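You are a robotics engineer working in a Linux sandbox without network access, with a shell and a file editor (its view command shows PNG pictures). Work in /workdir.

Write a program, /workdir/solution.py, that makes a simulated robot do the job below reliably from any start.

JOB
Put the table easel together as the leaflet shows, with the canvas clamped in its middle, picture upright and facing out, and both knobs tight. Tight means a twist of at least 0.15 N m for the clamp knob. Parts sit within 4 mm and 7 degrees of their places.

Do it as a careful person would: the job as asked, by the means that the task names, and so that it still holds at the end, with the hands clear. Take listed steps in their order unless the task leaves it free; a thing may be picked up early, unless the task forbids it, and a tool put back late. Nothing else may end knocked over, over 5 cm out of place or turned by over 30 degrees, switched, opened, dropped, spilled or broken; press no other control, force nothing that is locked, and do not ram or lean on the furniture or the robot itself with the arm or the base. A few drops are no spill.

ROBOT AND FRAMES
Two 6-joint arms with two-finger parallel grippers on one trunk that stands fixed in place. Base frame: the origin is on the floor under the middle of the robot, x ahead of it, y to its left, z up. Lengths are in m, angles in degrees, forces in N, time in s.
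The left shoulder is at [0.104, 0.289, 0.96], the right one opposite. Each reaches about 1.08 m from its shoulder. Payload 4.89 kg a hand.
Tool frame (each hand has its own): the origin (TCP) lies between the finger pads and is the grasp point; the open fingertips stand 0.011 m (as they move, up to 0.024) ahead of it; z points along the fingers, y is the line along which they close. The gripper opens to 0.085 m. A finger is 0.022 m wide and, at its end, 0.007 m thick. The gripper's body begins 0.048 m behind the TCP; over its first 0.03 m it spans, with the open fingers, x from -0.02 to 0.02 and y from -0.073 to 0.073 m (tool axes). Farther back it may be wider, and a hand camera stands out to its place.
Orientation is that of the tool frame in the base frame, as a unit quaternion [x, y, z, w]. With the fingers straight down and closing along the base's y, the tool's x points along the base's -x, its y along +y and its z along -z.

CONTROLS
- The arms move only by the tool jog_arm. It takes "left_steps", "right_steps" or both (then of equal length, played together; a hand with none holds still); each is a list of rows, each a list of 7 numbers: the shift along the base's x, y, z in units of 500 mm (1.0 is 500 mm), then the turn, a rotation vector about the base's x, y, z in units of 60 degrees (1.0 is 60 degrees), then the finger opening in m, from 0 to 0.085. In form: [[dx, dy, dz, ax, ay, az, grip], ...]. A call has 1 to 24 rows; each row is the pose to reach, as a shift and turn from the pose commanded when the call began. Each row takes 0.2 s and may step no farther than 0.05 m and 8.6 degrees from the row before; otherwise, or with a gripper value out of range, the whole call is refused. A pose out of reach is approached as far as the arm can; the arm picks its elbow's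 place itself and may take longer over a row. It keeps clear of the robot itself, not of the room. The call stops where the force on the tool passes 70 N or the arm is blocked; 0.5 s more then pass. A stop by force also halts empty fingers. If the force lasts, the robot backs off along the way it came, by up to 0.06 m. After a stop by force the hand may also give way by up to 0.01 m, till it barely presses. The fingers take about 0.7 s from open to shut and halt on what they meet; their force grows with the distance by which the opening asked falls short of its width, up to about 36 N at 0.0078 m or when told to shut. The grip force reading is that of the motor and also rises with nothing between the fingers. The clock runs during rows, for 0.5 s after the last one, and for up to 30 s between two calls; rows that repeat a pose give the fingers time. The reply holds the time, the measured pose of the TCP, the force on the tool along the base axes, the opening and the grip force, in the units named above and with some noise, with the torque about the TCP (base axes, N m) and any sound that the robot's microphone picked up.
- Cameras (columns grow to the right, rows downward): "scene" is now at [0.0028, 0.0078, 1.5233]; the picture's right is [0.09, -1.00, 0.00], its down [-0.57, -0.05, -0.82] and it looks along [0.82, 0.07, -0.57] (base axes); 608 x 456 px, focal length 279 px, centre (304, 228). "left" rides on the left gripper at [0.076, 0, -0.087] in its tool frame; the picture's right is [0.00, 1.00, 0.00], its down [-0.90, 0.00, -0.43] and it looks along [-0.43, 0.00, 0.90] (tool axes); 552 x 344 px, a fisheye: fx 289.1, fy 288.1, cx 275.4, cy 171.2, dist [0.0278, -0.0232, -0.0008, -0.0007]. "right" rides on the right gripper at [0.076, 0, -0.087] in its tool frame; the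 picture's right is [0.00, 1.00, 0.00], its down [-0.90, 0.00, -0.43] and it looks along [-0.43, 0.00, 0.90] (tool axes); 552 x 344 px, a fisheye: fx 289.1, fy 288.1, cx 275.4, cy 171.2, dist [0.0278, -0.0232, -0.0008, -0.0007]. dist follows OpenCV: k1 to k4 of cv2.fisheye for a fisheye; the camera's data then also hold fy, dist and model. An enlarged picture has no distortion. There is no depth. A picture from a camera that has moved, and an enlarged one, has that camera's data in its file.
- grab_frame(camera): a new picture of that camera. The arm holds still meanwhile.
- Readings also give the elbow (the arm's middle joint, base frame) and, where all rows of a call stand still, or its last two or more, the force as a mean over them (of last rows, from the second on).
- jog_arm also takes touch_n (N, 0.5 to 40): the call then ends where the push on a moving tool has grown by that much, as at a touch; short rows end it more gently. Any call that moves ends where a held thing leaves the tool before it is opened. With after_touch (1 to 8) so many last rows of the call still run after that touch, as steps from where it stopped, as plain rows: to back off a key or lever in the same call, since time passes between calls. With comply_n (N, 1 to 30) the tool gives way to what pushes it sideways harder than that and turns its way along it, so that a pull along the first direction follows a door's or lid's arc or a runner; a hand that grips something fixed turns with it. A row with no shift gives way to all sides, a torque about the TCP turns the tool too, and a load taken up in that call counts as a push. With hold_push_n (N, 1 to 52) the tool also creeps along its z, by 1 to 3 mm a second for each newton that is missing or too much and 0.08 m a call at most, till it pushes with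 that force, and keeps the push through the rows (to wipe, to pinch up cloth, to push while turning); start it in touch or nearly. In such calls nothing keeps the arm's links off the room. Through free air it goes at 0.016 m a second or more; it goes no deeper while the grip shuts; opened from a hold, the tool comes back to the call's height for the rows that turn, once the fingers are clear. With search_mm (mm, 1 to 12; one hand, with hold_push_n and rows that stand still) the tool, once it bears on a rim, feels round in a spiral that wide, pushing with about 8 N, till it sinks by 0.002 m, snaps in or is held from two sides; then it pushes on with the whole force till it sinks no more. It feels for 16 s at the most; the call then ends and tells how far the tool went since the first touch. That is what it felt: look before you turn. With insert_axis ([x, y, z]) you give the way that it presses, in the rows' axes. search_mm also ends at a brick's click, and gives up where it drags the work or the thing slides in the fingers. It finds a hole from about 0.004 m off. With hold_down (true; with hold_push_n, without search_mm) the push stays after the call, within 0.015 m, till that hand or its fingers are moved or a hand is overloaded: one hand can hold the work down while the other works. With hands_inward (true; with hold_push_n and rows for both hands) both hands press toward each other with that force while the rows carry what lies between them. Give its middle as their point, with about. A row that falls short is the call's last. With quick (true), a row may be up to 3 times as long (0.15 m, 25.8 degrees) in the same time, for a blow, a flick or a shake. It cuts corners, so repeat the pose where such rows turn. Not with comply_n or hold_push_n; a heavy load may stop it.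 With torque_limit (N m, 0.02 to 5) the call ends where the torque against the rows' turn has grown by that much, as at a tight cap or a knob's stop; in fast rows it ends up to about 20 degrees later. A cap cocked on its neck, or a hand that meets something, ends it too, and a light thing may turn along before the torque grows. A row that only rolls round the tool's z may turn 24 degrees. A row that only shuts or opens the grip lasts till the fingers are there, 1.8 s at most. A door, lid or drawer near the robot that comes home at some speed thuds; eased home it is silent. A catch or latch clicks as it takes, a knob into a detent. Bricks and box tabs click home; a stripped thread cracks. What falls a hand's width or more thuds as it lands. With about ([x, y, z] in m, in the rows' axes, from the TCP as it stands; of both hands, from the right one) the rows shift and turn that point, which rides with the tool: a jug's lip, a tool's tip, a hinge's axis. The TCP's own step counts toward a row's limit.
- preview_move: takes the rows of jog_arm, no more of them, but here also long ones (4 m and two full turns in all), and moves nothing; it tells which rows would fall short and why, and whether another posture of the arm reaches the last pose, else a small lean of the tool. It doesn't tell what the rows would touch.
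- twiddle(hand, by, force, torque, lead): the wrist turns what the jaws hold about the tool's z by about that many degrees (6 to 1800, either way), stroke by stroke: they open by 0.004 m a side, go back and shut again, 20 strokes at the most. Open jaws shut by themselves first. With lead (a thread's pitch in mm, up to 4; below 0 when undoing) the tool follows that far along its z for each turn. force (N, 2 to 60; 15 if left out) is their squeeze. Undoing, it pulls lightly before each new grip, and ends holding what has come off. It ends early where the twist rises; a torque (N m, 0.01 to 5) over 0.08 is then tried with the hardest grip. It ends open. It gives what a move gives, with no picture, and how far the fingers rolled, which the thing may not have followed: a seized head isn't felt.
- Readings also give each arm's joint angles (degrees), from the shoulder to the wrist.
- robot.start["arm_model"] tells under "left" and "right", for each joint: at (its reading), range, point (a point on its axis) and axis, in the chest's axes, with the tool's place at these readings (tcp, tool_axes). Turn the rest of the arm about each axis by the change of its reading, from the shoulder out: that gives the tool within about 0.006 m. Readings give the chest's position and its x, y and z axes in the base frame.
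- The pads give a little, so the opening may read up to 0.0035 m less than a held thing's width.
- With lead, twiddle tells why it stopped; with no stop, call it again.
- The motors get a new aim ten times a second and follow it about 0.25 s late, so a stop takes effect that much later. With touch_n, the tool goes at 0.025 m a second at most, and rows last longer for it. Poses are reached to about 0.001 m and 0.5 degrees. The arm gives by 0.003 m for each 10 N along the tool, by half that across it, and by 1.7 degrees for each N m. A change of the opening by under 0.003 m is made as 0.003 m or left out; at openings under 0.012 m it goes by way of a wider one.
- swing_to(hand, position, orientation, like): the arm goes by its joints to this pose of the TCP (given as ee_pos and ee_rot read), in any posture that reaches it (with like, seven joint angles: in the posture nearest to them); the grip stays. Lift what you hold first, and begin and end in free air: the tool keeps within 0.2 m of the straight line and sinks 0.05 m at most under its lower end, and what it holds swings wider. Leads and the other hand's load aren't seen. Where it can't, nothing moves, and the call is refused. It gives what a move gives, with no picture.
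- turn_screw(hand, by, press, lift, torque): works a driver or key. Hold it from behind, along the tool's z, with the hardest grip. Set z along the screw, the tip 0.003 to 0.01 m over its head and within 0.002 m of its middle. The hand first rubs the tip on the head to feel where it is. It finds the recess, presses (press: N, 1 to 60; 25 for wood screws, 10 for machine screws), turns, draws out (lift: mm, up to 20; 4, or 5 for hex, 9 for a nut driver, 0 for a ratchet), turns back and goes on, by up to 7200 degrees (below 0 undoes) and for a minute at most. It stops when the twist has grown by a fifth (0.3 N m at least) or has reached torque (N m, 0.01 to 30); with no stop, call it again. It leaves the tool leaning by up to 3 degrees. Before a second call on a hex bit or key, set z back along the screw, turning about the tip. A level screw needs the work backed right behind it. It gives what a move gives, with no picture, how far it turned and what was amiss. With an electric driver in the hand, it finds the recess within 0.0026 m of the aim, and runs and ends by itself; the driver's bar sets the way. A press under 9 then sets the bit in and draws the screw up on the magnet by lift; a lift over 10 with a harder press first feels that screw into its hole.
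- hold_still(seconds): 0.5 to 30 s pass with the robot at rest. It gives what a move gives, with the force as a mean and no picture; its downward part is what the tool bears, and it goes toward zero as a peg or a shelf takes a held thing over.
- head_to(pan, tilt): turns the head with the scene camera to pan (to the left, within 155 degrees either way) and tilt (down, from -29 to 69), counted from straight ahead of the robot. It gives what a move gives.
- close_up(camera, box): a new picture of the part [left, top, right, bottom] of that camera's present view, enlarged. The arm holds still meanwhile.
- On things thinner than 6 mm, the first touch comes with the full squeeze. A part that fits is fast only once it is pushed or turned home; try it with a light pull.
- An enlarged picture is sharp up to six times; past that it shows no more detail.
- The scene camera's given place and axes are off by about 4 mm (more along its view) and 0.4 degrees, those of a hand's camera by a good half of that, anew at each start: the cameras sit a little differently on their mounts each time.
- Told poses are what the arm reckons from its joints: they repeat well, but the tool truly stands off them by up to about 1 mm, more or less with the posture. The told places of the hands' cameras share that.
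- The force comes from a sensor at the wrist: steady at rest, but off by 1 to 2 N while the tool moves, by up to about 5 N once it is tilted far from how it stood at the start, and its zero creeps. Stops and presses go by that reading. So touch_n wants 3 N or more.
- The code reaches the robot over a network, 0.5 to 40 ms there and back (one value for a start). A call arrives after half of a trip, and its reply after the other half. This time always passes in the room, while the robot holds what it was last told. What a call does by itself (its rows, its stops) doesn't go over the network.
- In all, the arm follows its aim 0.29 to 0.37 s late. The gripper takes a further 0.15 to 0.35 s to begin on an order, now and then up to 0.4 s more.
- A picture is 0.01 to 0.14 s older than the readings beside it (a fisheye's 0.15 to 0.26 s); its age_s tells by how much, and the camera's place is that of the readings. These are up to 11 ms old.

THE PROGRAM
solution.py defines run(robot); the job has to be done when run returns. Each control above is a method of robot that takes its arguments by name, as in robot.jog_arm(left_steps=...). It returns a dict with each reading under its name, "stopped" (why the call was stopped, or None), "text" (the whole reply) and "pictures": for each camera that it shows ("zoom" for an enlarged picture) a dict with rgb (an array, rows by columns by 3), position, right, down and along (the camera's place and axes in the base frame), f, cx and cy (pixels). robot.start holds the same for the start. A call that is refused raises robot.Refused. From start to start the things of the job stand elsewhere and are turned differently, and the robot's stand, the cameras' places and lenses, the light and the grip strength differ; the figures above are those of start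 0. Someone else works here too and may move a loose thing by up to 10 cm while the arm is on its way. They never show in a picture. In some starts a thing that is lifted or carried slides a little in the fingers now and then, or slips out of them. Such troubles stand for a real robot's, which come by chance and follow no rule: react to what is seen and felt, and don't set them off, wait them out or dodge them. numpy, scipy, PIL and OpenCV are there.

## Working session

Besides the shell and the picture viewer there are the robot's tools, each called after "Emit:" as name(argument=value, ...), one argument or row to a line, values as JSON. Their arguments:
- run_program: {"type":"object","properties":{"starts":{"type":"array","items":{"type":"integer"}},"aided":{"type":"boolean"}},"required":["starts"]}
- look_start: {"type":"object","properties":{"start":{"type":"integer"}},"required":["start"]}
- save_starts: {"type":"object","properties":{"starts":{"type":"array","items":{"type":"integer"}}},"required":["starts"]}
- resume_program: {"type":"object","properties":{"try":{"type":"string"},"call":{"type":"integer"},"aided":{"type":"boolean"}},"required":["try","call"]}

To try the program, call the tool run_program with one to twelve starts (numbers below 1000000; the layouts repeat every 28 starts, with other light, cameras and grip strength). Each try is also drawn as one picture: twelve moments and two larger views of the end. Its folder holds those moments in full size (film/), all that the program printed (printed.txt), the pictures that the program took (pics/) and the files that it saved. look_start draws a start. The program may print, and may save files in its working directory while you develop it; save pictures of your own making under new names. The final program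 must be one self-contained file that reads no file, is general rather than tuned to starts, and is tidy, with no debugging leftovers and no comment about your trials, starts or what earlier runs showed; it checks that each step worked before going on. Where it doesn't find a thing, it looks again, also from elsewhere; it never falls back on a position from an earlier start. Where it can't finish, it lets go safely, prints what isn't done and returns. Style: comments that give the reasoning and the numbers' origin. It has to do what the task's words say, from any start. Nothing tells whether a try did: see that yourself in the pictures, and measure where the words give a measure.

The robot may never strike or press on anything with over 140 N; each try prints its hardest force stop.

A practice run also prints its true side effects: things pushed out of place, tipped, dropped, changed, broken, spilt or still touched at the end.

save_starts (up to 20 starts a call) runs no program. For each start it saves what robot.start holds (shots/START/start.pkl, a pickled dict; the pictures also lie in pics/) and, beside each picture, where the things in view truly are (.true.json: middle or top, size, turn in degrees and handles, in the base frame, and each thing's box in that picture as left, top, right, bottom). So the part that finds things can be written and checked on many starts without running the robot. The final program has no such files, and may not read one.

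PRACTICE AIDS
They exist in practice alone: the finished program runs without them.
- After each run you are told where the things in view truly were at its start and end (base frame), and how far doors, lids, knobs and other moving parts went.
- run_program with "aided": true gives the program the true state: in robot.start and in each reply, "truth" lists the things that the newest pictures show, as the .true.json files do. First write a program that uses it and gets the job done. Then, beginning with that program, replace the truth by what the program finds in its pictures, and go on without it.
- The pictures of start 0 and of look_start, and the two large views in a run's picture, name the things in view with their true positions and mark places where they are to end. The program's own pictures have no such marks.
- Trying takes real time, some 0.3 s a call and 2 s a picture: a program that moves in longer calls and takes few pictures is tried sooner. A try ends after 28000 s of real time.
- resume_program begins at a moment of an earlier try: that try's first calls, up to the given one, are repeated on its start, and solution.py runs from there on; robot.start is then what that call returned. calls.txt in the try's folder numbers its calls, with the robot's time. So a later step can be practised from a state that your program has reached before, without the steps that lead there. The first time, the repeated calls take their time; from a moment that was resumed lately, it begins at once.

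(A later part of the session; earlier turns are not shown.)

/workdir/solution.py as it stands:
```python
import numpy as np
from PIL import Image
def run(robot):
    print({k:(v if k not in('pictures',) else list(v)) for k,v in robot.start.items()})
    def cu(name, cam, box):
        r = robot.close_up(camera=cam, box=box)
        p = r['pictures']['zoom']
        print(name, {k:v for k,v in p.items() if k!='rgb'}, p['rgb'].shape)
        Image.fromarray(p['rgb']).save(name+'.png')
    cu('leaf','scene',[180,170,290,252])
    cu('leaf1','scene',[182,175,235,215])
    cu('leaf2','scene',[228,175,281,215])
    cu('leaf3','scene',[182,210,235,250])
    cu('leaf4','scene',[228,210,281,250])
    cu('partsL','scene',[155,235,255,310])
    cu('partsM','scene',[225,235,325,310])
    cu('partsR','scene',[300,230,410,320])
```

View /workdir/runs/001_start0/leaf.png

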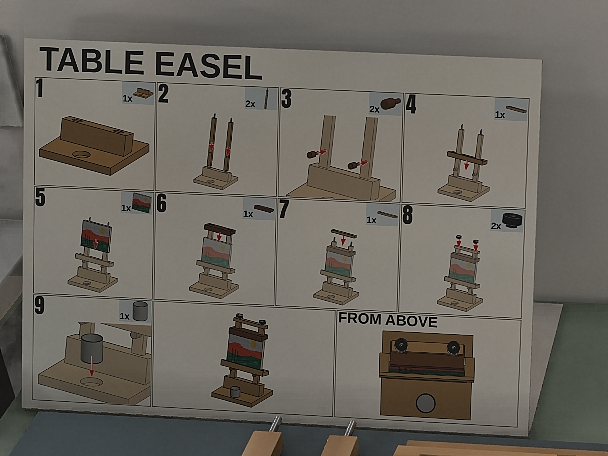

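View /workdir/runs/001_start0/partsL.png

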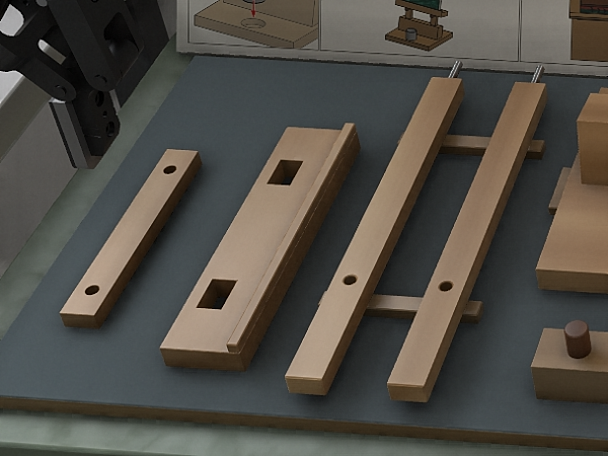

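View /workdir/runs/001_start0/partsM.png

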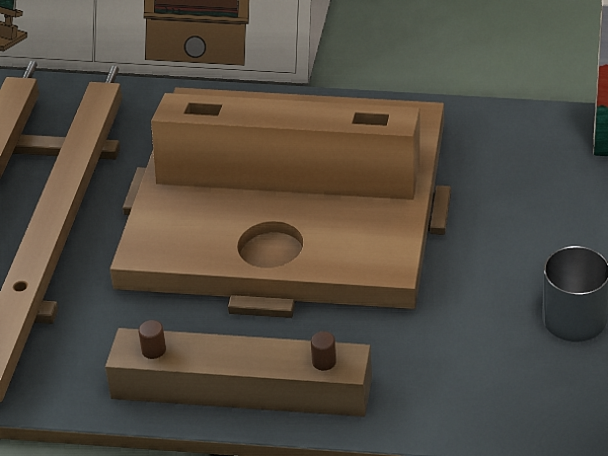

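View /workdir/runs/001_start0/partsR.png

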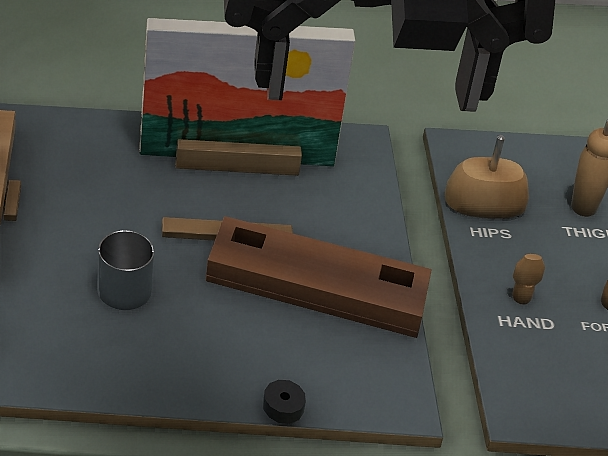

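View /workdir/runs/001_start0/film.png

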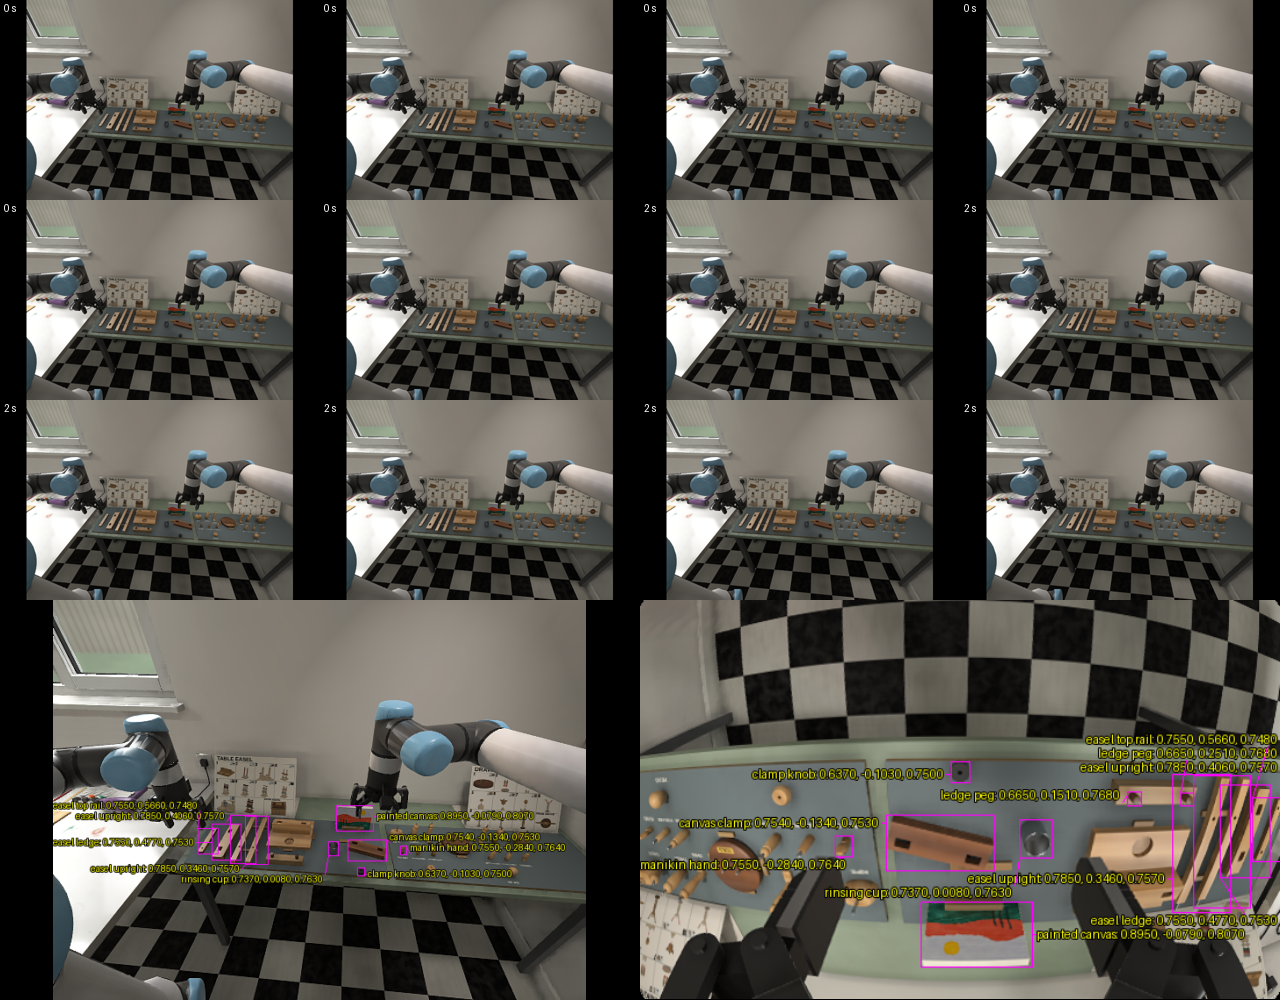

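```bash
cd /workdir; python3 -c "
from PIL import Image
ims=[Image.open(f'runs/001_start0/leaf{i}.png') for i in (1,2,3,4)]
W=Image.new('RGB',(1216,912))
for i,im in enumerate(ims): W.paste(im,((i%2)*608,(i//2)*456))
W.save('pics/leafall.png')
for k,rng in enumerate([range(0,6),range(6,12)]):
  W=Image.new('RGB',(608*3,456*2))
  for j,i in enumerate(rng):
    W.paste(Image.open(f'shots/{i}/pics/000_scene.png'),((j%3)*608,(j//3)*456))
  W.save(f'pics/scenes{k}.png')
"
python3 - <<'EOF'
import json,pickle
for i in range(14):
    s=pickle.load(open(f'/workdir/shots/{i}/start.pkl','rb'))
    print(i, s['left_ee_pos'], s['right_ee_pos'], s['chest position'], s['head pan, tilt'], s['chest axes'][0])
    seen={}
    for c in ('scene','left','right'):
        for t in json.load(open(f'/workdir/shots/{i}/pics/000_{c}.true.json'))['things']:
            seen[(t['name'],tuple(t['centre']))]=t
    for k in sorted(seen):
        t=seen[k]
        if 'manikin' in t['name']: continue
        print('    ',t['name'],t['centre'],t['size'],t['yaw'],t['tilt'])
EOF
```

```text
0 [0.4983, 0.4263, 1.07] [0.5504, -0.1049, 1.1003] [0.0001, -0.0, 0.9599] [5.0, 34.9] [1.0, -0.0004, 0.0]
     canvas clamp [0.754, -0.134, 0.753] [0.156, 0.049, 0.023] -106.0 0
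     clamp knob [0.637, -0.103, 0.75] [0.028, 0.028, 0.016] 14.0 0
     easel ledge [0.755, 0.477, 0.753] [0.2, 0.049, 0.023] 0.0 0
     easel top rail [0.755, 0.566, 0.748] [0.15, 0.022, 0.012] 0.0 0
     easel upright [0.785, 0.346, 0.757] [0.022, 0.014, 0.3] -90.0 90
     easel upright [0.785, 0.406, 0.757] [0.022, 0.014, 0.3] -90.0 90
     ledge peg [0.665, 0.151, 0.768] [0.014, 0.014, 0.04] -90.0 0
     ledge peg [0.665, 0.251, 0.768] [0.014, 0.014, 0.04] -90.0 0
     painted canvas [0.895, -0.079, 0.807] [0.16, 0.016, 0.13] -90.0 0
     rinsing cup [0.737, 0.008, 0.763] [0.04, 0.04, 0.042] -155.0 0
1 [0.5215, 0.3167, 1.083] [0.7017, -0.2139, 0.9995] [-0.0, 0.0, 0.9599] [6.8, 34.2] [1.0, -0.0004, 0.0]
     canvas clamp [0.812, -0.073, 0.75] [0.156, 0.049, 0.023] -106.0 9
     clamp knob [0.682, -0.003, 0.75] [0.028, 0.028, 0.016] -21.0 0
     clamp knob [0.713, -0.23, 0.75] [0.028, 0.028, 0.016] -108.0 0
     easel ledge [0.805, 0.427, 0.753] [0.2, 0.049, 0.023] 0.0 0
     easel top rail [0.805, 0.516, 0.748] [0.15, 0.022, 0.012] 0.0 0
     easel upright [0.835, 0.296, 0.757] [0.022, 0.014, 0.3] -90.0 90
     easel upright [0.835, 0.356, 0.757] [0.022, 0.014, 0.3] -90.0 90
     ledge peg [0.715, 0.101, 0.768] [0.014, 0.014, 0.04] -90.0 0
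     ledge peg [0.715, 0.201, 0.768] [0.014, 0.014, 0.04] -90.0 0
     painted canvas [0.945, -0.129, 0.807] [0.16, 0.016, 0.13] -90.0 0
2 [0.4834, 0.2833, 1.0918] [0.5447, -0.1305, 1.013] [0.0, 0.0002, 0.96] [6.3, 32.5] [1.0, -0.0004, 0.0]
     canvas clamp [0.769, -0.083, 0.75] [0.156, 0.049, 0.023] -90.0 9
     clamp knob [0.695, 0.051, 0.75] [0.028, 0.028, 0.016] 75.0 0
     easel ledge [0.755, 0.477, 0.753] [0.2, 0.049, 0.023] 0.0 0
     easel top rail [0.755, 0.566, 0.748] [0.15, 0.022, 0.012] 0.0 0
     easel upright [0.785, 0.346, 0.757] [0.022, 0.014, 0.3] -90.0 90
     easel upright [0.785, 0.406, 0.757] [0.022, 0.014, 0.3] -90.0 90
     ledge peg [0.665, 0.151, 0.768] [0.014, 0.014, 0.04] -90.0 0
     ledge peg [0.665, 0.251, 0.768] [0.014, 0.014, 0.04] -90.0 0
     painted canvas [0.895, -0.079, 0.807] [0.16, 0.016, 0.13] -90.0 0
     rinsing cup [0.835, -0.055, 0.763] [0.04, 0.04, 0.042] -163.0 0
3 [0.5391, 0.2776, 1.031] [0.5765, -0.1973, 1.0869] [0.0001, -0.0, 0.96] [10.4, 44.0] [1.0, -0.0004, 0.0]
     canvas clamp [0.755, -0.19, 0.75] [0.156, 0.049, 0.023] -178.0 9
     clamp knob [0.782, -0.129, 0.75] [0.028, 0.028, 0.016] 76.0 0
     easel base [0.872, 0.151, 0.776] [0.19, 0.177, 0.069] -90.0 0
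     easel ledge [0.805, 0.427, 0.753] [0.2, 0.049, 0.023] 0.0 0
     easel parts board [0.835, 0.151, 0.75] [0.82, 0.32, 0.04] -90.0 0
     easel top rail [0.805, 0.516, 0.748] [0.15, 0.022, 0.012] 0.0 0
     easel upright [0.835, 0.296, 0.757] [0.022, 0.014, 0.3] -90.0 90
     easel upright [0.835, 0.356, 0.757] [0.022, 0.014, 0.3] -90.0 90
     ledge peg [0.715, 0.101, 0.768] [0.014, 0.014, 0.04] -90.0 0
     ledge peg [0.715, 0.201, 0.768] [0.014, 0.014, 0.04] -90.0 0
     painted canvas [0.945, -0.129, 0.807] [0.16, 0.016, 0.13] -90.0 0
     rinsing cup [0.696, -0.083, 0.763] [0.04, 0.04, 0.042] -81.0 0
4 [0.5371, 0.333, 1.0963] [0.6393, -0.1871, 1.0422] [0.0, 0.0001, 0.9599] [0.5, 32.9] [1.0, -0.0004, 0.0]
     canvas clamp [0.843, -0.018, 0.753] [0.156, 0.049, 0.023] -85.0 0
     clamp knob [0.806, -0.206, 0.75] [0.028, 0.028, 0.016] -167.0 0
     clamp knob [0.87, -0.162, 0.75] [0.028, 0.028, 0.016] 62.0 0
     easel ledge [0.805, 0.477, 0.753] [0.2, 0.049, 0.023] 0.0 0
     easel top rail [0.805, 0.566, 0.748] [0.15, 0.022, 0.012] 0.0 0
     easel upright [0.835, 0.346, 0.757] [0.022, 0.014, 0.3] -90.0 90
     easel upright [0.835, 0.406, 0.757] [0.022, 0.014, 0.3] -90.0 90
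     ledge peg [0.715, 0.151, 0.768] [0.014, 0.014, 0.04] -90.0 0
     ledge peg [0.715, 0.251, 0.768] [0.014, 0.014, 0.04] -90.0 0
     painted canvas [0.945, -0.079, 0.807] [0.16, 0.016, 0.13] -90.0 0
     rinsing cup [0.705, -0.188, 0.763] [0.04, 0.04, 0.042] -34.0 0
5 [0.4921, 0.3667, 1.0321] [0.6051, -0.1904, 1.0373] [-0.0002, -0.0002, 0.96] [8.1, 43.9] [1.0, -0.0004, 0.0]
     clamp knob [0.631, -0.068, 0.75] [0.028, 0.028, 0.016] 165.0 0
     clamp knob [0.799, -0.052, 0.75] [0.028, 0.028, 0.016] -15.0 0
     easel ledge [0.755, 0.427, 0.753] [0.2, 0.049, 0.023] 0.0 0
     easel top rail [0.755, 0.516, 0.748] [0.15, 0.022, 0.012] 0.0 0
     easel upright [0.785, 0.296, 0.757] [0.022, 0.014, 0.3] -90.0 90
     easel upright [0.785, 0.356, 0.757] [0.022, 0.014, 0.3] -90.0 90
     ledge peg [0.665, 0.101, 0.768] [0.014, 0.014, 0.04] -90.0 0
     ledge peg [0.665, 0.201, 0.768] [0.014, 0.014, 0.04] -90.0 0
     painted canvas [0.895, -0.129, 0.807] [0.16, 0.016, 0.13] -90.0 0
     rinsing cup [0.769, -0.234, 0.763] [0.04, 0.04, 0.042] 58.0 0
6 [0.6184, 0.3481, 1.0978] [0.6043, -0.2355, 1.0267] [-0.0001, 0.0001, 0.9599] [5.5, 41.6] [1.0, -0.0004, 0.0]
     canvas clamp [1.005, -0.133, 0.745] [0.156, 0.049, 0.023] -93.0 26
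     clamp knob [0.684, -0.143, 0.75] [0.028, 0.028, 0.016] -19.0 0
     clamp knob [0.775, -0.125, 0.75] [0.028, 0.028, 0.016] 30.0 0
     easel ledge [0.805, 0.377, 0.753] [0.2, 0.049, 0.023] 0.0 0
     easel top rail [0.805, 0.466, 0.748] [0.15, 0.022, 0.012] 0.0 0
     easel upright [0.835, 0.246, 0.757] [0.022, 0.014, 0.3] -90.0 90
     easel upright [0.835, 0.306, 0.757] [0.022, 0.014, 0.3] -90.0 90
     ledge peg [0.715, 0.051, 0.768] [0.014, 0.014, 0.04] -90.0 0
     ledge peg [0.715, 0.151, 0.768] [0.014, 0.014, 0.04] -90.0 0
     painted canvas [0.945, -0.179, 0.807] [0.16, 0.016, 0.13] -90.0 0
     rinsing cup [0.789, -0.056, 0.763] [0.04, 0.04, 0.042] 94.0 0
7 [0.6036, 0.3904, 1.0515] [0.5935, -0.1434, 1.0568] [-0.0, -0.0, 0.96] [8.6, 41.7] [1.0, -0.0004, 0.0]
     canvas clamp [0.943, -0.178, 0.75] [0.156, 0.049, 0.023] -86.0 9
     clamp knob [0.73, -0.024, 0.75] [0.028, 0.028, 0.016] 42.0 0
     clamp knob [0.848, -0.158, 0.75] [0.028, 0.028, 0.016] 81.0 0
     easel ledge [0.855, 0.427, 0.753] [0.2, 0.049, 0.023] 0.0 0
     easel top rail [0.855, 0.516, 0.748] [0.15, 0.022, 0.012] 0.0 0
     easel upright [0.885, 0.296, 0.757] [0.022, 0.014, 0.3] -90.0 90
     easel upright [0.885, 0.356, 0.757] [0.022, 0.014, 0.3] -90.0 90
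     ledge peg [0.765, 0.101, 0.768] [0.014, 0.014, 0.04] -90.0 0
     ledge peg [0.765, 0.201, 0.768] [0.014, 0.014, 0.04] -90.0 0
     painted canvas [0.995, -0.129, 0.807] [0.16, 0.016, 0.13] -90.0 0
     rinsing cup [0.77, -0.099, 0.763] [0.04, 0.04, 0.042] 38.0 0
8 [0.5123, 0.2261, 1.0796] [0.6568, -0.275, 0.9977] [-0.0001, -0.0001, 0.9599] [5.7, 42.7] [1.0, -0.0004, 0.0]
     canvas clamp [0.84, -0.241, 0.753] [0.156, 0.049, 0.023] 81.0 9
     clamp knob [0.663, -0.071, 0.741] [0.028, 0.028, 0.016] -2.0 42
     clamp knob [0.785, -0.099, 0.75] [0.028, 0.028, 0.016] 132.0 0
     easel ledge [0.805, 0.377, 0.753] [0.2, 0.049, 0.023] 0.0 0
     easel top rail [0.805, 0.466, 0.748] [0.15, 0.022, 0.012] 0.0 0
     easel upright [0.835, 0.246, 0.757] [0.022, 0.014, 0.3] -90.0 90
     easel upright [0.835, 0.306, 0.757] [0.022, 0.014, 0.3] -90.0 90
     ledge peg [0.715, 0.051, 0.768] [0.014, 0.014, 0.04] -90.0 0
     ledge peg [0.715, 0.151, 0.768] [0.014, 0.014, 0.04] -90.0 0
     painted canvas [0.945, -0.179, 0.807] [0.16, 0.016, 0.13] -90.0 0
     rinsing cup [0.765, -0.201, 0.763] [0.04, 0.04, 0.042] -134.0 0
9 [0.6887, 0.2594, 1.0434] [0.592, -0.2512, 1.0872] [-0.0, 0.0, 0.96] [7.0, 42.5] [1.0, -0.0004, 0.0]
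     canvas clamp [0.808, -0.141, 0.753] [0.156, 0.049, 0.023] 104.0 0
     clamp knob [0.719, -0.057, 0.75] [0.028, 0.028, 0.016] 7.0 0
     clamp knob [0.722, -0.291, 0.75] [0.028, 0.028, 0.016] 156.0 0
     easel base [0.822, 0.101, 0.776] [0.19, 0.177, 0.069] -90.0 0
     easel ledge [0.755, 0.377, 0.753] [0.2, 0.049, 0.023] 0.0 0
     easel parts board [0.785, 0.101, 0.75] [0.82, 0.32, 0.04] -90.0 0
     easel top rail [0.755, 0.466, 0.748] [0.15, 0.022, 0.012] 0.0 0
     easel upright [0.785, 0.246, 0.757] [0.022, 0.014, 0.3] -90.0 90
     easel upright [0.785, 0.306, 0.757] [0.022, 0.014, 0.3] -90.0 90
     ledge peg [0.665, 0.051, 0.768] [0.014, 0.014, 0.04] -90.0 0
     ledge peg [0.665, 0.151, 0.768] [0.014, 0.014, 0.04] -90.0 0
     painted canvas [0.895, -0.179, 0.807] [0.16, 0.016, 0.13] -90.0 0
     rinsing cup [0.784, -0.273, 0.763] [0.04, 0.04, 0.042] 111.0 0
10 [0.6298, 0.3973, 1.0421] [0.5276, -0.1894, 1.0642] [0.0002, 0.0001, 0.9601] [-3.9, 33.5] [1.0, 0.0, 0.0]
     canvas clamp [0.794, -0.257, 0.75] [0.156, 0.049, 0.023] -38.0 9
     clamp knob [0.702, -0.154, 0.75] [0.028, 0.028, 0.016] 87.0 0
     clamp knob [0.771, -0.065, 0.75] [0.028, 0.028, 0.016] -35.0 0
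     easel ledge [0.805, 0.377, 0.753] [0.2, 0.049, 0.023] 0.0 0
     easel top rail [0.805, 0.466, 0.748] [0.15, 0.022, 0.012] 0.0 0
     easel upright [0.835, 0.246, 0.757] [0.022, 0.014, 0.3] -90.0 90
     easel upright [0.835, 0.306, 0.757] [0.022, 0.014, 0.3] -90.0 90
     ledge peg [0.715, 0.051, 0.768] [0.014, 0.014, 0.04] -90.0 0
     ledge peg [0.715, 0.151, 0.768] [0.014, 0.014, 0.04] -90.0 0
     painted canvas [0.945, -0.179, 0.807] [0.16, 0.016, 0.13] -90.0 0
     rinsing cup [0.776, -0.147, 0.763] [0.04, 0.04, 0.042] 6.0 0
11 [0.5084, 0.2377, 1.082] [0.5766, -0.194, 1.0173] [0.0002, -0.0001, 0.9601] [6.8, 45.2] [1.0, -0.0004, 0.0]
     clamp knob [0.667, -0.18, 0.75] [0.028, 0.028, 0.016] -74.0 0
     clamp knob [0.803, -0.053, 0.75] [0.028, 0.028, 0.016] -36.0 0
     easel ledge [0.755, 0.377, 0.753] [0.2, 0.049, 0.023] 0.0 0
     easel top rail [0.755, 0.466, 0.748] [0.15, 0.022, 0.012] 0.0 0
     easel upright [0.785, 0.246, 0.757] [0.022, 0.014, 0.3] -90.0 90
     easel upright [0.785, 0.306, 0.757] [0.022, 0.014, 0.3] -90.0 90
     ledge peg [0.665, 0.051, 0.768] [0.014, 0.014, 0.04] -90.0 0
     ledge peg [0.665, 0.151, 0.768] [0.014, 0.014, 0.04] -90.0 0
     painted canvas [0.895, -0.179, 0.807] [0.16, 0.016, 0.13] -90.0 0
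     rinsing cup [0.657, -0.294, 0.763] [0.04, 0.04, 0.042] -20.0 0
12 [0.5518, 0.2838, 1.0297] [0.6319, -0.1197, 1.0087] [0.0001, -0.0001, 0.9599] [7.4, 41.4] [1.0, -0.0004, 0.0]
     canvas clamp [0.796, -0.103, 0.75] [0.156, 0.049, 0.023] -176.0 9
     clamp knob [0.897, -0.187, 0.75] [0.028, 0.028, 0.016] -5.0 0
     clamp knob [0.949, -0.12, 0.75] [0.028, 0.028, 0.016] -138.0 0
     easel ledge [0.855, 0.427, 0.753] [0.2, 0.049, 0.023] 0.0 0
     easel top rail [0.855, 0.516, 0.748] [0.15, 0.022, 0.012] 0.0 0
     easel upright [0.885, 0.296, 0.757] [0.022, 0.014, 0.3] -90.0 90
     easel upright [0.885, 0.356, 0.757] [0.022, 0.014, 0.3] -90.0 90
     ledge peg [0.765, 0.101, 0.768] [0.014, 0.014, 0.04] -90.0 0
     ledge peg [0.765, 0.201, 0.768] [0.014, 0.014, 0.04] -90.0 0
     painted canvas [0.995, -0.129, 0.807] [0.16, 0.016, 0.13] -90.0 0
     rinsing cup [0.787, -0.227, 0.763] [0.04, 0.04, 0.042] -116.0 0
13 [0.5974, 0.4015, 0.9979] [0.5501, -0.108, 1.0405] [-0.0001, -0.0002, 0.9599] [14.7, 38.8] [1.0, -0.0004, 0.0]
     canvas clamp [0.849, -0.147, 0.75] [0.156, 0.049, 0.023] -95.0 9
     clamp knob [0.869, -0.003, 0.75] [0.028, 0.028, 0.016] 103.0 0
     easel ledge [0.855, 0.477, 0.753] [0.2, 0.049, 0.023] 0.0 0
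     easel parts board [0.885, 0.201, 0.75] [0.82, 0.32, 0.04] -90.0 0
     easel top rail [0.855, 0.566, 0.748] [0.15, 0.022, 0.012] 0.0 0
     easel upright [0.885, 0.346, 0.757] [0.022, 0.014, 0.3] -90.0 90
     easel upright [0.885, 0.406, 0.757] [0.022, 0.014, 0.3] -90.0 90
     ledge peg [0.765, 0.151, 0.768] [0.014, 0.014, 0.04] -90.0 0
     ledge peg [0.765, 0.251, 0.768] [0.014, 0.014, 0.04] -90.0 0
     painted canvas [0.995, -0.079, 0.807] [0.16, 0.016, 0.13] -90.0 0
     rinsing cup [0.73, -0.145, 0.763] [0.04, 0.04, 0.042] -161.0 0
```

View /workdir/pics/leafall.png

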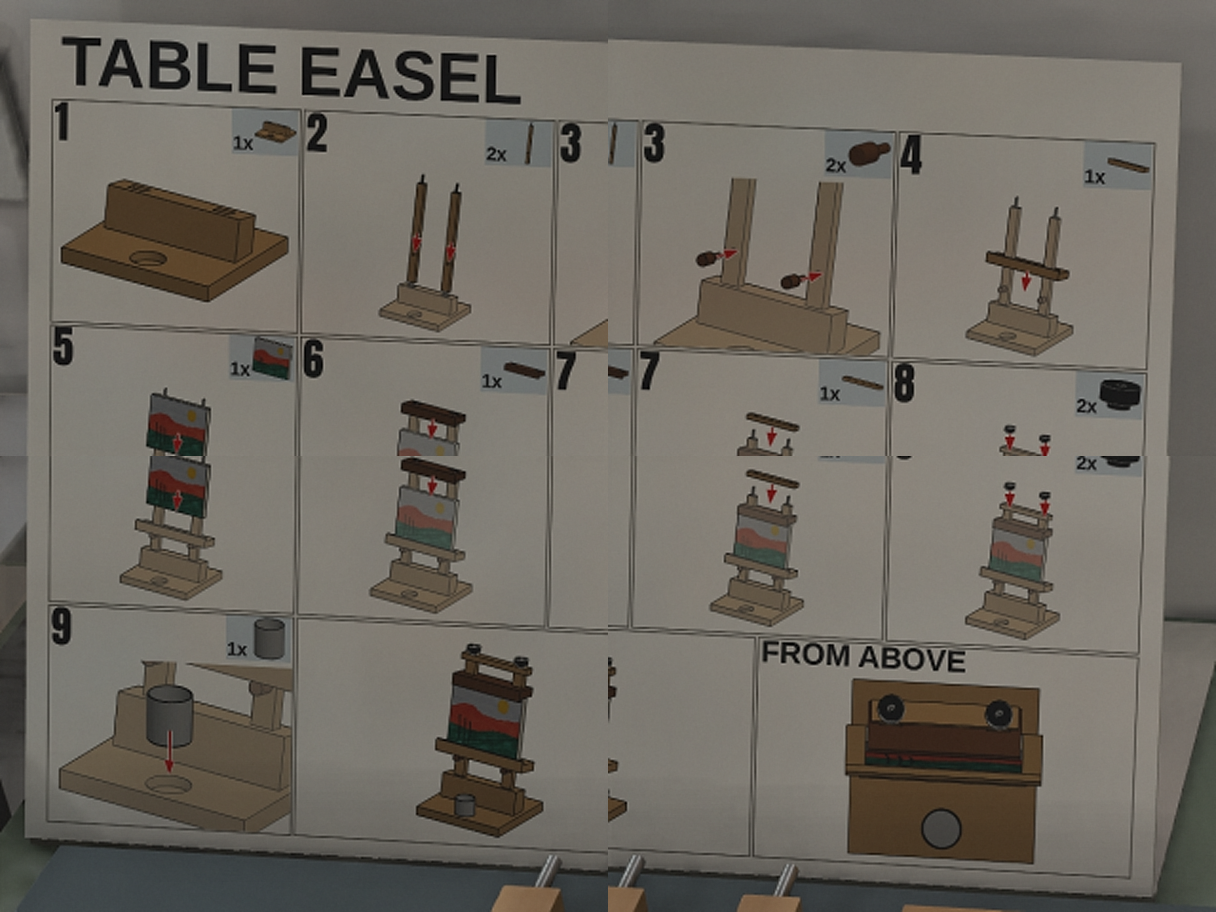

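View /workdir/pics/scenes0.png

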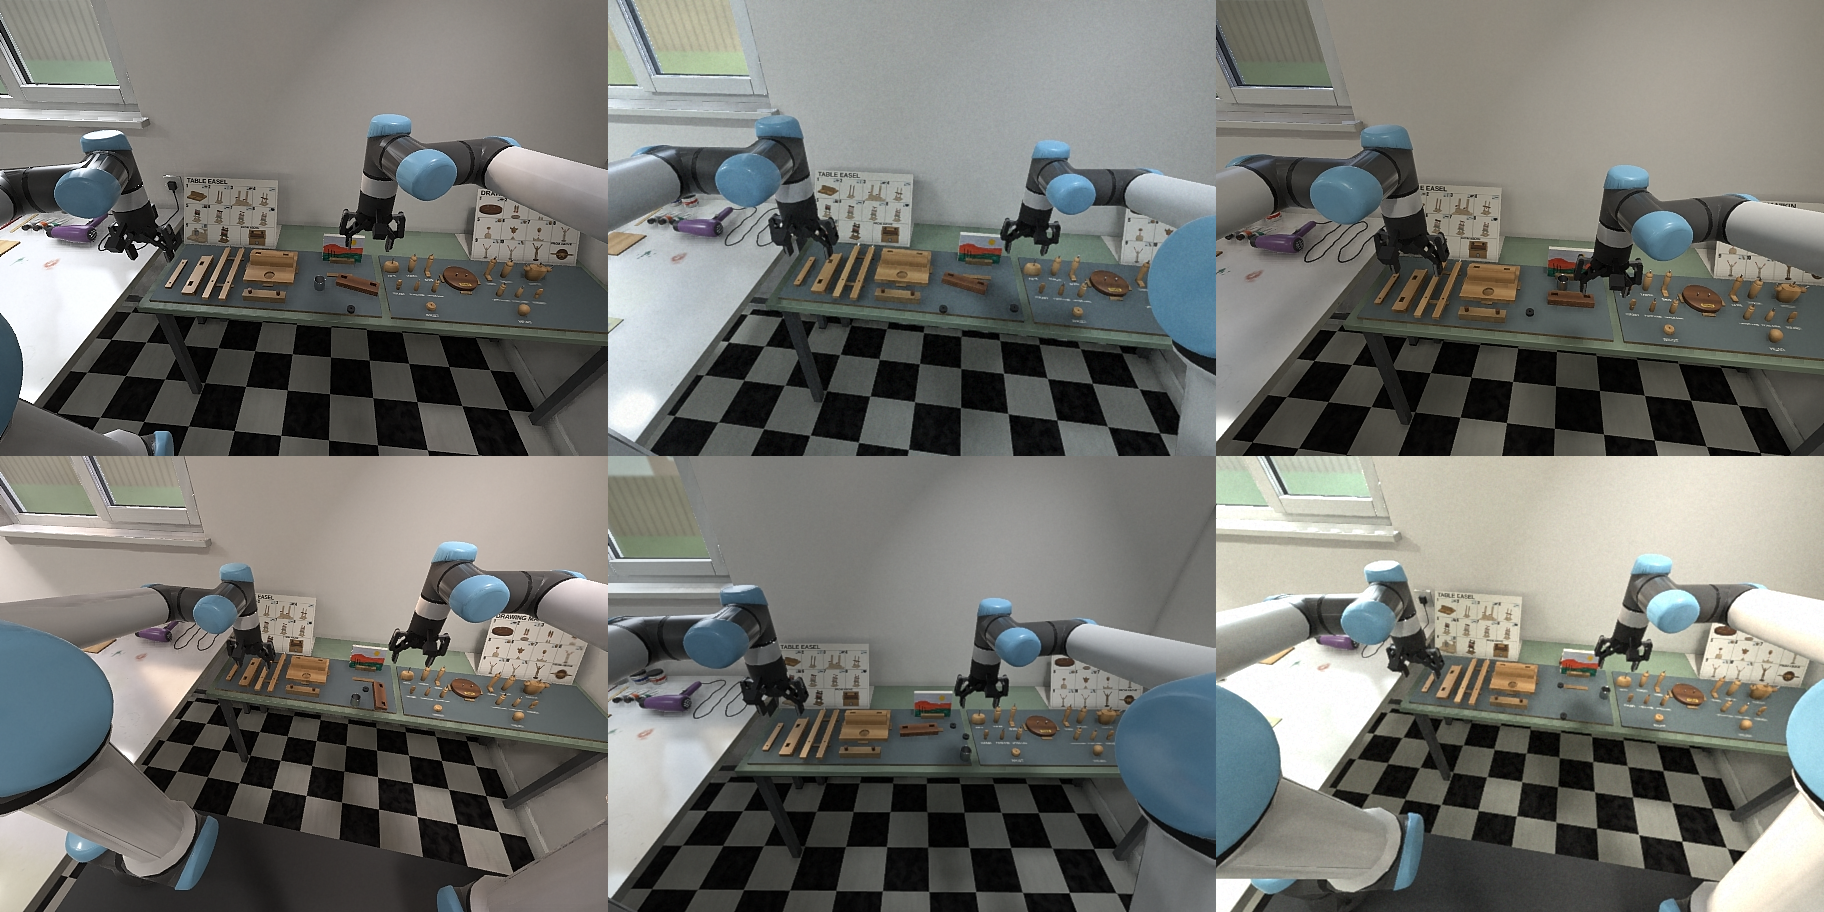

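Emit:
save_starts(
  starts=[14,15,16,17,18,19,20,21,22,23,24,25,26,27],
)

```text
shots/14: start.pkl, pics/000_scene.true.json, pics/000_right.true.json, pics/000_left.true.json
shots/15: start.pkl, pics/000_scene.true.json, pics/000_right.true.json, pics/000_left.true.json
shots/16: start.pkl, pics/000_scene.true.json, pics/000_right.true.json, pics/000_left.true.json
shots/17: start.pkl, pics/000_scene.true.json, pics/000_right.true.json, pics/000_left.true.json
shots/18: start.pkl, pics/000_scene.true.json, pics/000_right.true.json, pics/000_left.true.json
shots/19: start.pkl, pics/000_scene.true.json, pics/000_right.true.json, pics/000_left.true.json
shots/20: start.pkl, pics/000_scene.true.json, pics/000_right.true.json, pics/000_left.true.json
shots/21: start.pkl, pics/000_scene.true.json, pics/000_right.true.json, pics/000_left.true.json
shots/22: start.pkl, pics/000_scene.true.json, pics/000_right.true.json, pics/000_left.true.json
shots/23: start.pkl, pics/000_scene.true.json, pics/000_right.true.json, pics/000_left.true.json
shots/24: start.pkl, pics/000_scene.true.json, pics/000_right.true.json, pics/000_left.true.json
shots/25: start.pkl, pics/000_scene.true.json, pics/000_right.true.json, pics/000_left.true.json
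shots/26: start.pkl, pics/000_scene.true.json, pics/000_right.true.json, pics/000_left.true.json
shots/27: start.pkl, pics/000_scene.true.json, pics/000_right.true.json, pics/000_left.true.json
```

```bash
cd /workdir; python3 - <<'EOF'
import json,pickle
import numpy as np
for i in range(28):
    seen={}
    for c in ('scene','left','right'):
        for t in json.load(open(f'/workdir/shots/{i}/pics/000_{c}.true.json'))['things']:
            seen[(t['name'],tuple(t['centre']))]=t
    L=[t for t in seen.values() if t['name']=='easel ledge'][0]
    o=np.array(L['centre'])+[0.03,-0.276,0]; o[2]=0.742
    s=f"{i} board {o[:2].round(3)} yaw {L['yaw']} "
    for k in sorted(seen):
        t=seen[k]
        if t['name'] in('canvas clamp','clamp knob','rinsing cup'):
            d=((np.array(t['centre'])-o)*1000).round().astype(int)
            s+=f"| {t['name'].split()[1]} {d[0]},{d[1]},{d[2]}"
            if t['name']=='canvas clamp': s+=f" y{t['yaw']:.0f}"
            if t['tilt']: s+=f" T{t['tilt']}"
            s+=' '
    print(s)
EOF
```

```text
0 board [0.785 0.201] yaw 0.0 | clamp -31,-335,11 y-106 | knob -148,-304,8 | cup -48,-193,21 
1 board [0.835 0.151] yaw 0.0 | clamp -23,-224,8 y-106 T9 | knob -153,-154,8 | knob -122,-381,8 
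2 board [0.785 0.201] yaw 0.0 | clamp -16,-284,8 y-90 T9 | knob -90,-150,8 | cup 50,-256,21 
3 board [0.835 0.151] yaw 0.0 | clamp -80,-341,8 y-178 T9 | knob -53,-280,8 | cup -139,-234,21 
4 board [0.835 0.201] yaw 0.0 | clamp 8,-219,11 y-85 | knob -29,-407,8 | knob 35,-363,8 | cup -130,-389,21 
5 board [0.785 0.151] yaw 0.0 | knob -154,-219,8 | knob 14,-203,8 | cup -16,-385,21 
6 board [0.835 0.101] yaw 0.0 | clamp 170,-234,3 y-93 T26 | knob -151,-244,8 | knob -60,-226,8 | cup -46,-157,21 
7 board [0.885 0.151] yaw 0.0 | clamp 58,-329,8 y-86 T9 | knob -155,-175,8 | knob -37,-309,8 | cup -115,-250,21 
8 board [0.835 0.101] yaw 0.0 | clamp 5,-342,11 y81 T9 | knob -172,-172,-1 T42 | knob -50,-200,8 | cup -70,-302,21 
9 board [0.785 0.101] yaw 0.0 | clamp 23,-242,11 y104 | knob -66,-158,8 | knob -63,-392,8 | cup -1,-374,21 
10 board [0.835 0.101] yaw 0.0 | clamp -41,-358,8 y-38 T9 | knob -133,-255,8 | knob -64,-166,8 | cup -59,-248,21 
11 board [0.785 0.101] yaw 0.0 | knob -118,-281,8 | knob 18,-154,8 | cup -128,-395,21 
12 board [0.885 0.151] yaw 0.0 | clamp -89,-254,8 y-176 T9 | knob 12,-338,8 | knob 64,-271,8 | cup -98,-378,21 
13 board [0.885 0.201] yaw 0.0 | clamp -36,-348,8 y-95 T9 | knob -16,-204,8 | cup -155,-346,21 
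14 board [0.785 0.151] yaw 0.0 | clamp 45,-271,11 y91 | knob -103,-406,8 | knob -51,-396,8 | cup 208,-176,8 T90 
15 board [0.785 0.151] yaw 0.0 | clamp -38,-304,8 y94 T9 | knob -122,-312,8 | knob 173,-231,1 T90 | cup -124,-379,21 
16 board [0.835 0.201] yaw 0.0 | clamp -60,-229,8 y-94 T9 | knob -12,-389,8 | knob 116,-150,8 | cup -142,-295,21 
17 board [0.785 0.101] yaw 0.0 | clamp 55,-320,8 y88 T9 | knob -122,-321,8 | cup -57,-337,21 
18 board [0.885 0.101] yaw 0.0 | clamp -35,-226,8 y-138 T9 | knob -62,-333,8 | knob 75,-147,8 | cup -116,-392,21 
19 board [0.835 0.101] yaw 0.0 | clamp 15,-186,11 y-129 | knob -114,-284,8 | cup -123,-395,21 
20 board [0.835 0.101] yaw 0.0 | clamp 1,-270,11 y-90 | knob -174,-369,1 T90 | knob -83,-252,8 | cup -111,-178,21 
21 board [0.785 0.101] yaw 0.0 | clamp 1,-270,11 y-90 | knob -21,-153,8 | cup -138,-335,21 
22 board [0.835 0.151] yaw 0.0 | clamp 0,-178,8 y42 T9 | knob -106,-258,8 | knob 8,-388,8 | cup -107,-386,21 
23 board [0.785 0.101] yaw 0.0 | clamp -26,-233,11 y-64 | knob -151,-184,8 | knob -124,-334,8 | cup 64,-188,21 
24 board [0.785 0.101] yaw 0.0 | clamp -2,-218,11 y161 | knob -171,-285,-2 T23 | knob 182,-199,-4 | cup 59,-370,21 
25 board [0.785 0.101] yaw 0.0 | clamp 25,-163,8 y-179 T9 | knob -85,-331,8 | knob -63,-234,8 | cup 180,-263,14 T22 
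26 board [0.835 0.201] yaw 0.0 | clamp 191,-248,3 y-98 T17 | knob -154,-325,8 | knob -134,-399,8 | cup -64,-306,21 
27 board [0.835 0.101] yaw 0.0 | clamp -63,-166,8 y-165 T9 | knob -74,-369,8 | knob 58,-199,8 
```

```bash
mkdir -p /workdir/dev && cd /workdir/dev && cat > kin.py <<'EOF'
import numpy as np
from scipy.spatial.transform import Rotation as Rot
SIDE={'left':1,'right':-1}
LIM=np.array([[-170,170],[-95,112],[2,164],[-66,273],[-170,170],[-175,175]],float)
L1,L2,D4,D5,D6=0.425,0.392,0.134,0.100,0.242
Z=np.array([0,0,1.])
def rv(axis,deg): return Rot.from_rotvec(np.radians(deg)*np.asarray(axis,float)/np.linalg.norm(axis)).as_matrix()
def fk(hand,q):
    s=SIDE[hand]; q1,q2,q3,q4,q5,q6=np.radians(q)
    psi=-s*q1; u=np.array([np.cos(psi),np.sin(psi),0]); n=np.cross(Z,u)
    d=lambda a: np.sin(a)*u+np.cos(a)*Z
    b=np.array([0.06,s*0.42,0.96])
    el=b+L1*d(q2); w1=el+L2*d(q2+q3); th=q2+q3-q4+np.pi/2
    w2=w1-s*D4*n; a5=d(th); w=w2+D5*a5
    z=np.sin(q5)*d(th+np.pi/2)-s*np.cos(q5)*n
    x0=-a5; y0=np.cross(z,x0); a=-s*q6
    x=np.cos(a)*x0+np.sin(a)*y0
    return w+D6*z,np.c_[x,np.cross(z,x),z],(b,el,w1,w2,w)
def ik(hand,p,R,flip=1):
    s=SIDE[hand]; z=R[:,2]; w=np.asarray(p)-D6*z-np.array([0.06,s*0.42,0.96])
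    r=np.hypot(w[0],w[1])
    psi=np.arctan2(w[1],w[0])+s*np.arcsin(D4/r)
    u=np.array([np.cos(psi),np.sin(psi),0]); n=np.cross(Z,u)
    q5=flip*np.arccos(np.clip(-s*z@n,-1,1))
    th=np.arctan2(flip*z@u,flip*z@Z)-np.pi/2
    a5=np.sin(th)*u+np.cos(th)*Z
    h,v=(w-D5*a5)@u,(w-D5*a5)@Z
    c=(h*h+v*v-L1**2-L2**2)/(2*L1*L2)
    if abs(c)>1: return None
    q3=np.arccos(c); q2=np.arctan2(h,v)-np.arctan2(L2*np.sin(q3),L1+L2*c)
    q4=(np.degrees(q2+q3+np.pi/2-th)+76)%360-76
    x0=-a5; y0=np.cross(z,x0); q6=-s*np.arctan2(R[:,0]@y0,R[:,0]@x0)
    return np.array([*np.degrees([-s*psi,q2,q3]),q4,*np.degrees([q5,q6])])
if __name__=='__main__':
    import pickle
    for i in range(0,28,5):
        st=pickle.load(open(f'/workdir/shots/{i}/start.pkl','rb'))
        for h in SIDE:
            q=np.delete(st[h+'_joint angles'],2); p,R,_=fk(h,q)
            R0=Rot.from_quat(st[h+'_ee_rot']).as_matrix()
            print(h,(p-st[h+'_ee_pos']).round(4),np.degrees(Rot.from_matrix(R@R0.T).magnitude()).round(2),(ik(h,st[h+'_ee_pos'],R0)-q).round(2))
EOF
python3 kin.py
cat > base0.py <<'EOF'
from PIL import Image
import pickle
DOWN=np.diag([-1.,1,-1])
CAMP=np.array([0.076,0,-0.087]); CAMA=np.array([-0.4312,0,0.9023])
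class Bot:
    def __init__(s,robot):
        s.r=robot; s.last=robot.start; s.g={'left':0.085,'right':0.085}; s.n=0; s.log=[]
    def pose(s,h): return np.array(s.last[h+'_ee_pos']),Rot.from_quat(s.last[h+'_ee_rot']).as_matrix()
    def move(s,h,p=None,R=None,g=None,step=0.045,hold=0,**kw):
        p0,R0=s.pose(h); p=p0 if p is None else np.array(p,float); R=R0 if R is None else R
        if g is not None: s.g[h]=g
        w=Rot.from_matrix(R@R0.T).as_rotvec(degrees=True)
        n=int(max(1,np.ceil(np.linalg.norm(p-p0)/step),np.ceil(np.linalg.norm(w)/8)))
        assert n+hold<=24,n
        rows=[[*((p-p0)*min(k,n)/n/0.5),*(w*min(k,n)/n/60),s.g[h]] for k in range(1,n+1+hold)]
        s.last=s.r.jog_arm(**{h+'_steps':[[float(v) for v in r] for r in rows]},**kw)
        p1,R1=s.pose(h)
        print(h,'err mm',((p1-p)*1000).round(1),'deg',np.degrees(Rot.from_matrix(R1@R.T).magnitude()).round(2),'F',s.last[h+'_force'],s.last['stopped'] or '','t',s.last['time'])
        return s.last
    def shot(s,name,cam,box=None):
        r=s.r.grab_frame(camera=cam) if box is None else s.r.close_up(camera=cam,box=[int(v) for v in box])
        p=r['pictures']['zoom' if box is not None else cam]
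        Image.fromarray(p['rgb']).save(name+'.png')
        pickle.dump((p,{k:v for k,v in r.items() if k!='pictures'}),open(name+'.pkl','wb'))
        return p
def tool(z,y):
    z=np.array(z,float);z/=np.linalg.norm(z);y=np.array(y,float);y-=z*(y@z);y/=np.linalg.norm(y)
    return np.c_[np.cross(y,z),y,z]
def look(target,along,dist,y=(0,1,0)):
    Rc=tool(along,y); R=Rc@rv([0,1,0],25.54)
    return np.array(target)-dist*Rc[:,2]-R@CAMP,R
EOF
cat > e1.py <<'EOF'
def run(robot):
    b=Bot(robot)
    o=np.array([0.785,0.201,0.742])
    def view(h,name,t,al,d,y=(0,1,0),box=(156,96,396,246)):
        p,R=look(o+np.array(t)/1000,al,d,y); print(name,p.round(3),ik(h,p,R))
        b.move(h,p,R); b.shot(name+'_f',h); b.shot(name,h,box)
    b.move('right',[0.55,-0.3,1.1],DOWN)
    view('left','rail',(-30,330,10),(0.1,0,-1),0.32,box=(106,46,446,296))
    print(b.last['text'])
    view('left','upr',(0,175,20),(0.1,0,-1),0.36,box=(76,21,476,321))
    view('left','base',(37,0,40),(0.1,0,-1),0.32)
    view('left','basef',(37,0,40),(1,0,-0.8),0.3)
    view('left','pegs',(-120,0,30),(1,0,-0.6),0.22)
    b.move('left',[0.55,0.45,1.1],DOWN)
    view('right','clamp',(-31,-335,10),(0.1,0,-1),0.28)
    view('right','behind',(160,-280,10),(0.3,0,-1),0.36)
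    view('right','baseside',(37,0,40),(0.3,1,-0.6),0.33,y=(-1,0,0))
EOF
sed '/^if __name__/,$d' kin.py | cat - base0.py e1.py > ../solution.py
```

```text
left [-0.0003  0.0005 -0.0002] 0.14 [ 0.08 -0.02  0.02  0.1   0.   -0.02]
right [-0.0001 -0.0004 -0.0005] 0.16 [ 0.   -0.06  0.04  0.12 -0.07  0.02]
left [-0.0004 -0.      0.    ] 0.0 [ 0.01  0.06 -0.04  0.02  0.    0.01]
right [-0.0004  0.0005 -0.    ] 0.0 [-0.05  0.02 -0.03 -0.01  0.   -0.05]
left [ 0.0002 -0.0001 -0.0007] 0.03 [ 0.   -0.04 -0.06 -0.11  0.02  0.02]
right [-0.0006  0.0003  0.0002] 0.0 [-0.04  0.07 -0.04  0.03  0.   -0.04]
left [-0.0005  0.0003  0.0003] 0.11 [ 0.04  0.07 -0.02  0.05  0.   -0.07]
right [ 0.0004 -0.0001 -0.0002] 0.06 [ 0.02 -0.03 -0.   -0.07  0.01 -0.02]
left [-0.0005  0.     -0.0004] 0.01 [ 0.    0.05 -0.12 -0.08  0.   -0.01]
right [ 0.0002  0.0003 -0.0001] 0.11 [-0.03 -0.04  0.04 -0.    0.    0.09]
left [-0.0004  0.0006  0.0003] 0.11 [ 0.07  0.06 -0.03  0.02  0.   -0.05]
right [ 0.     -0.0002  0.0003] 0.06 [ 0.03 -0.01  0.06  0.1   0.03  0.04]
```

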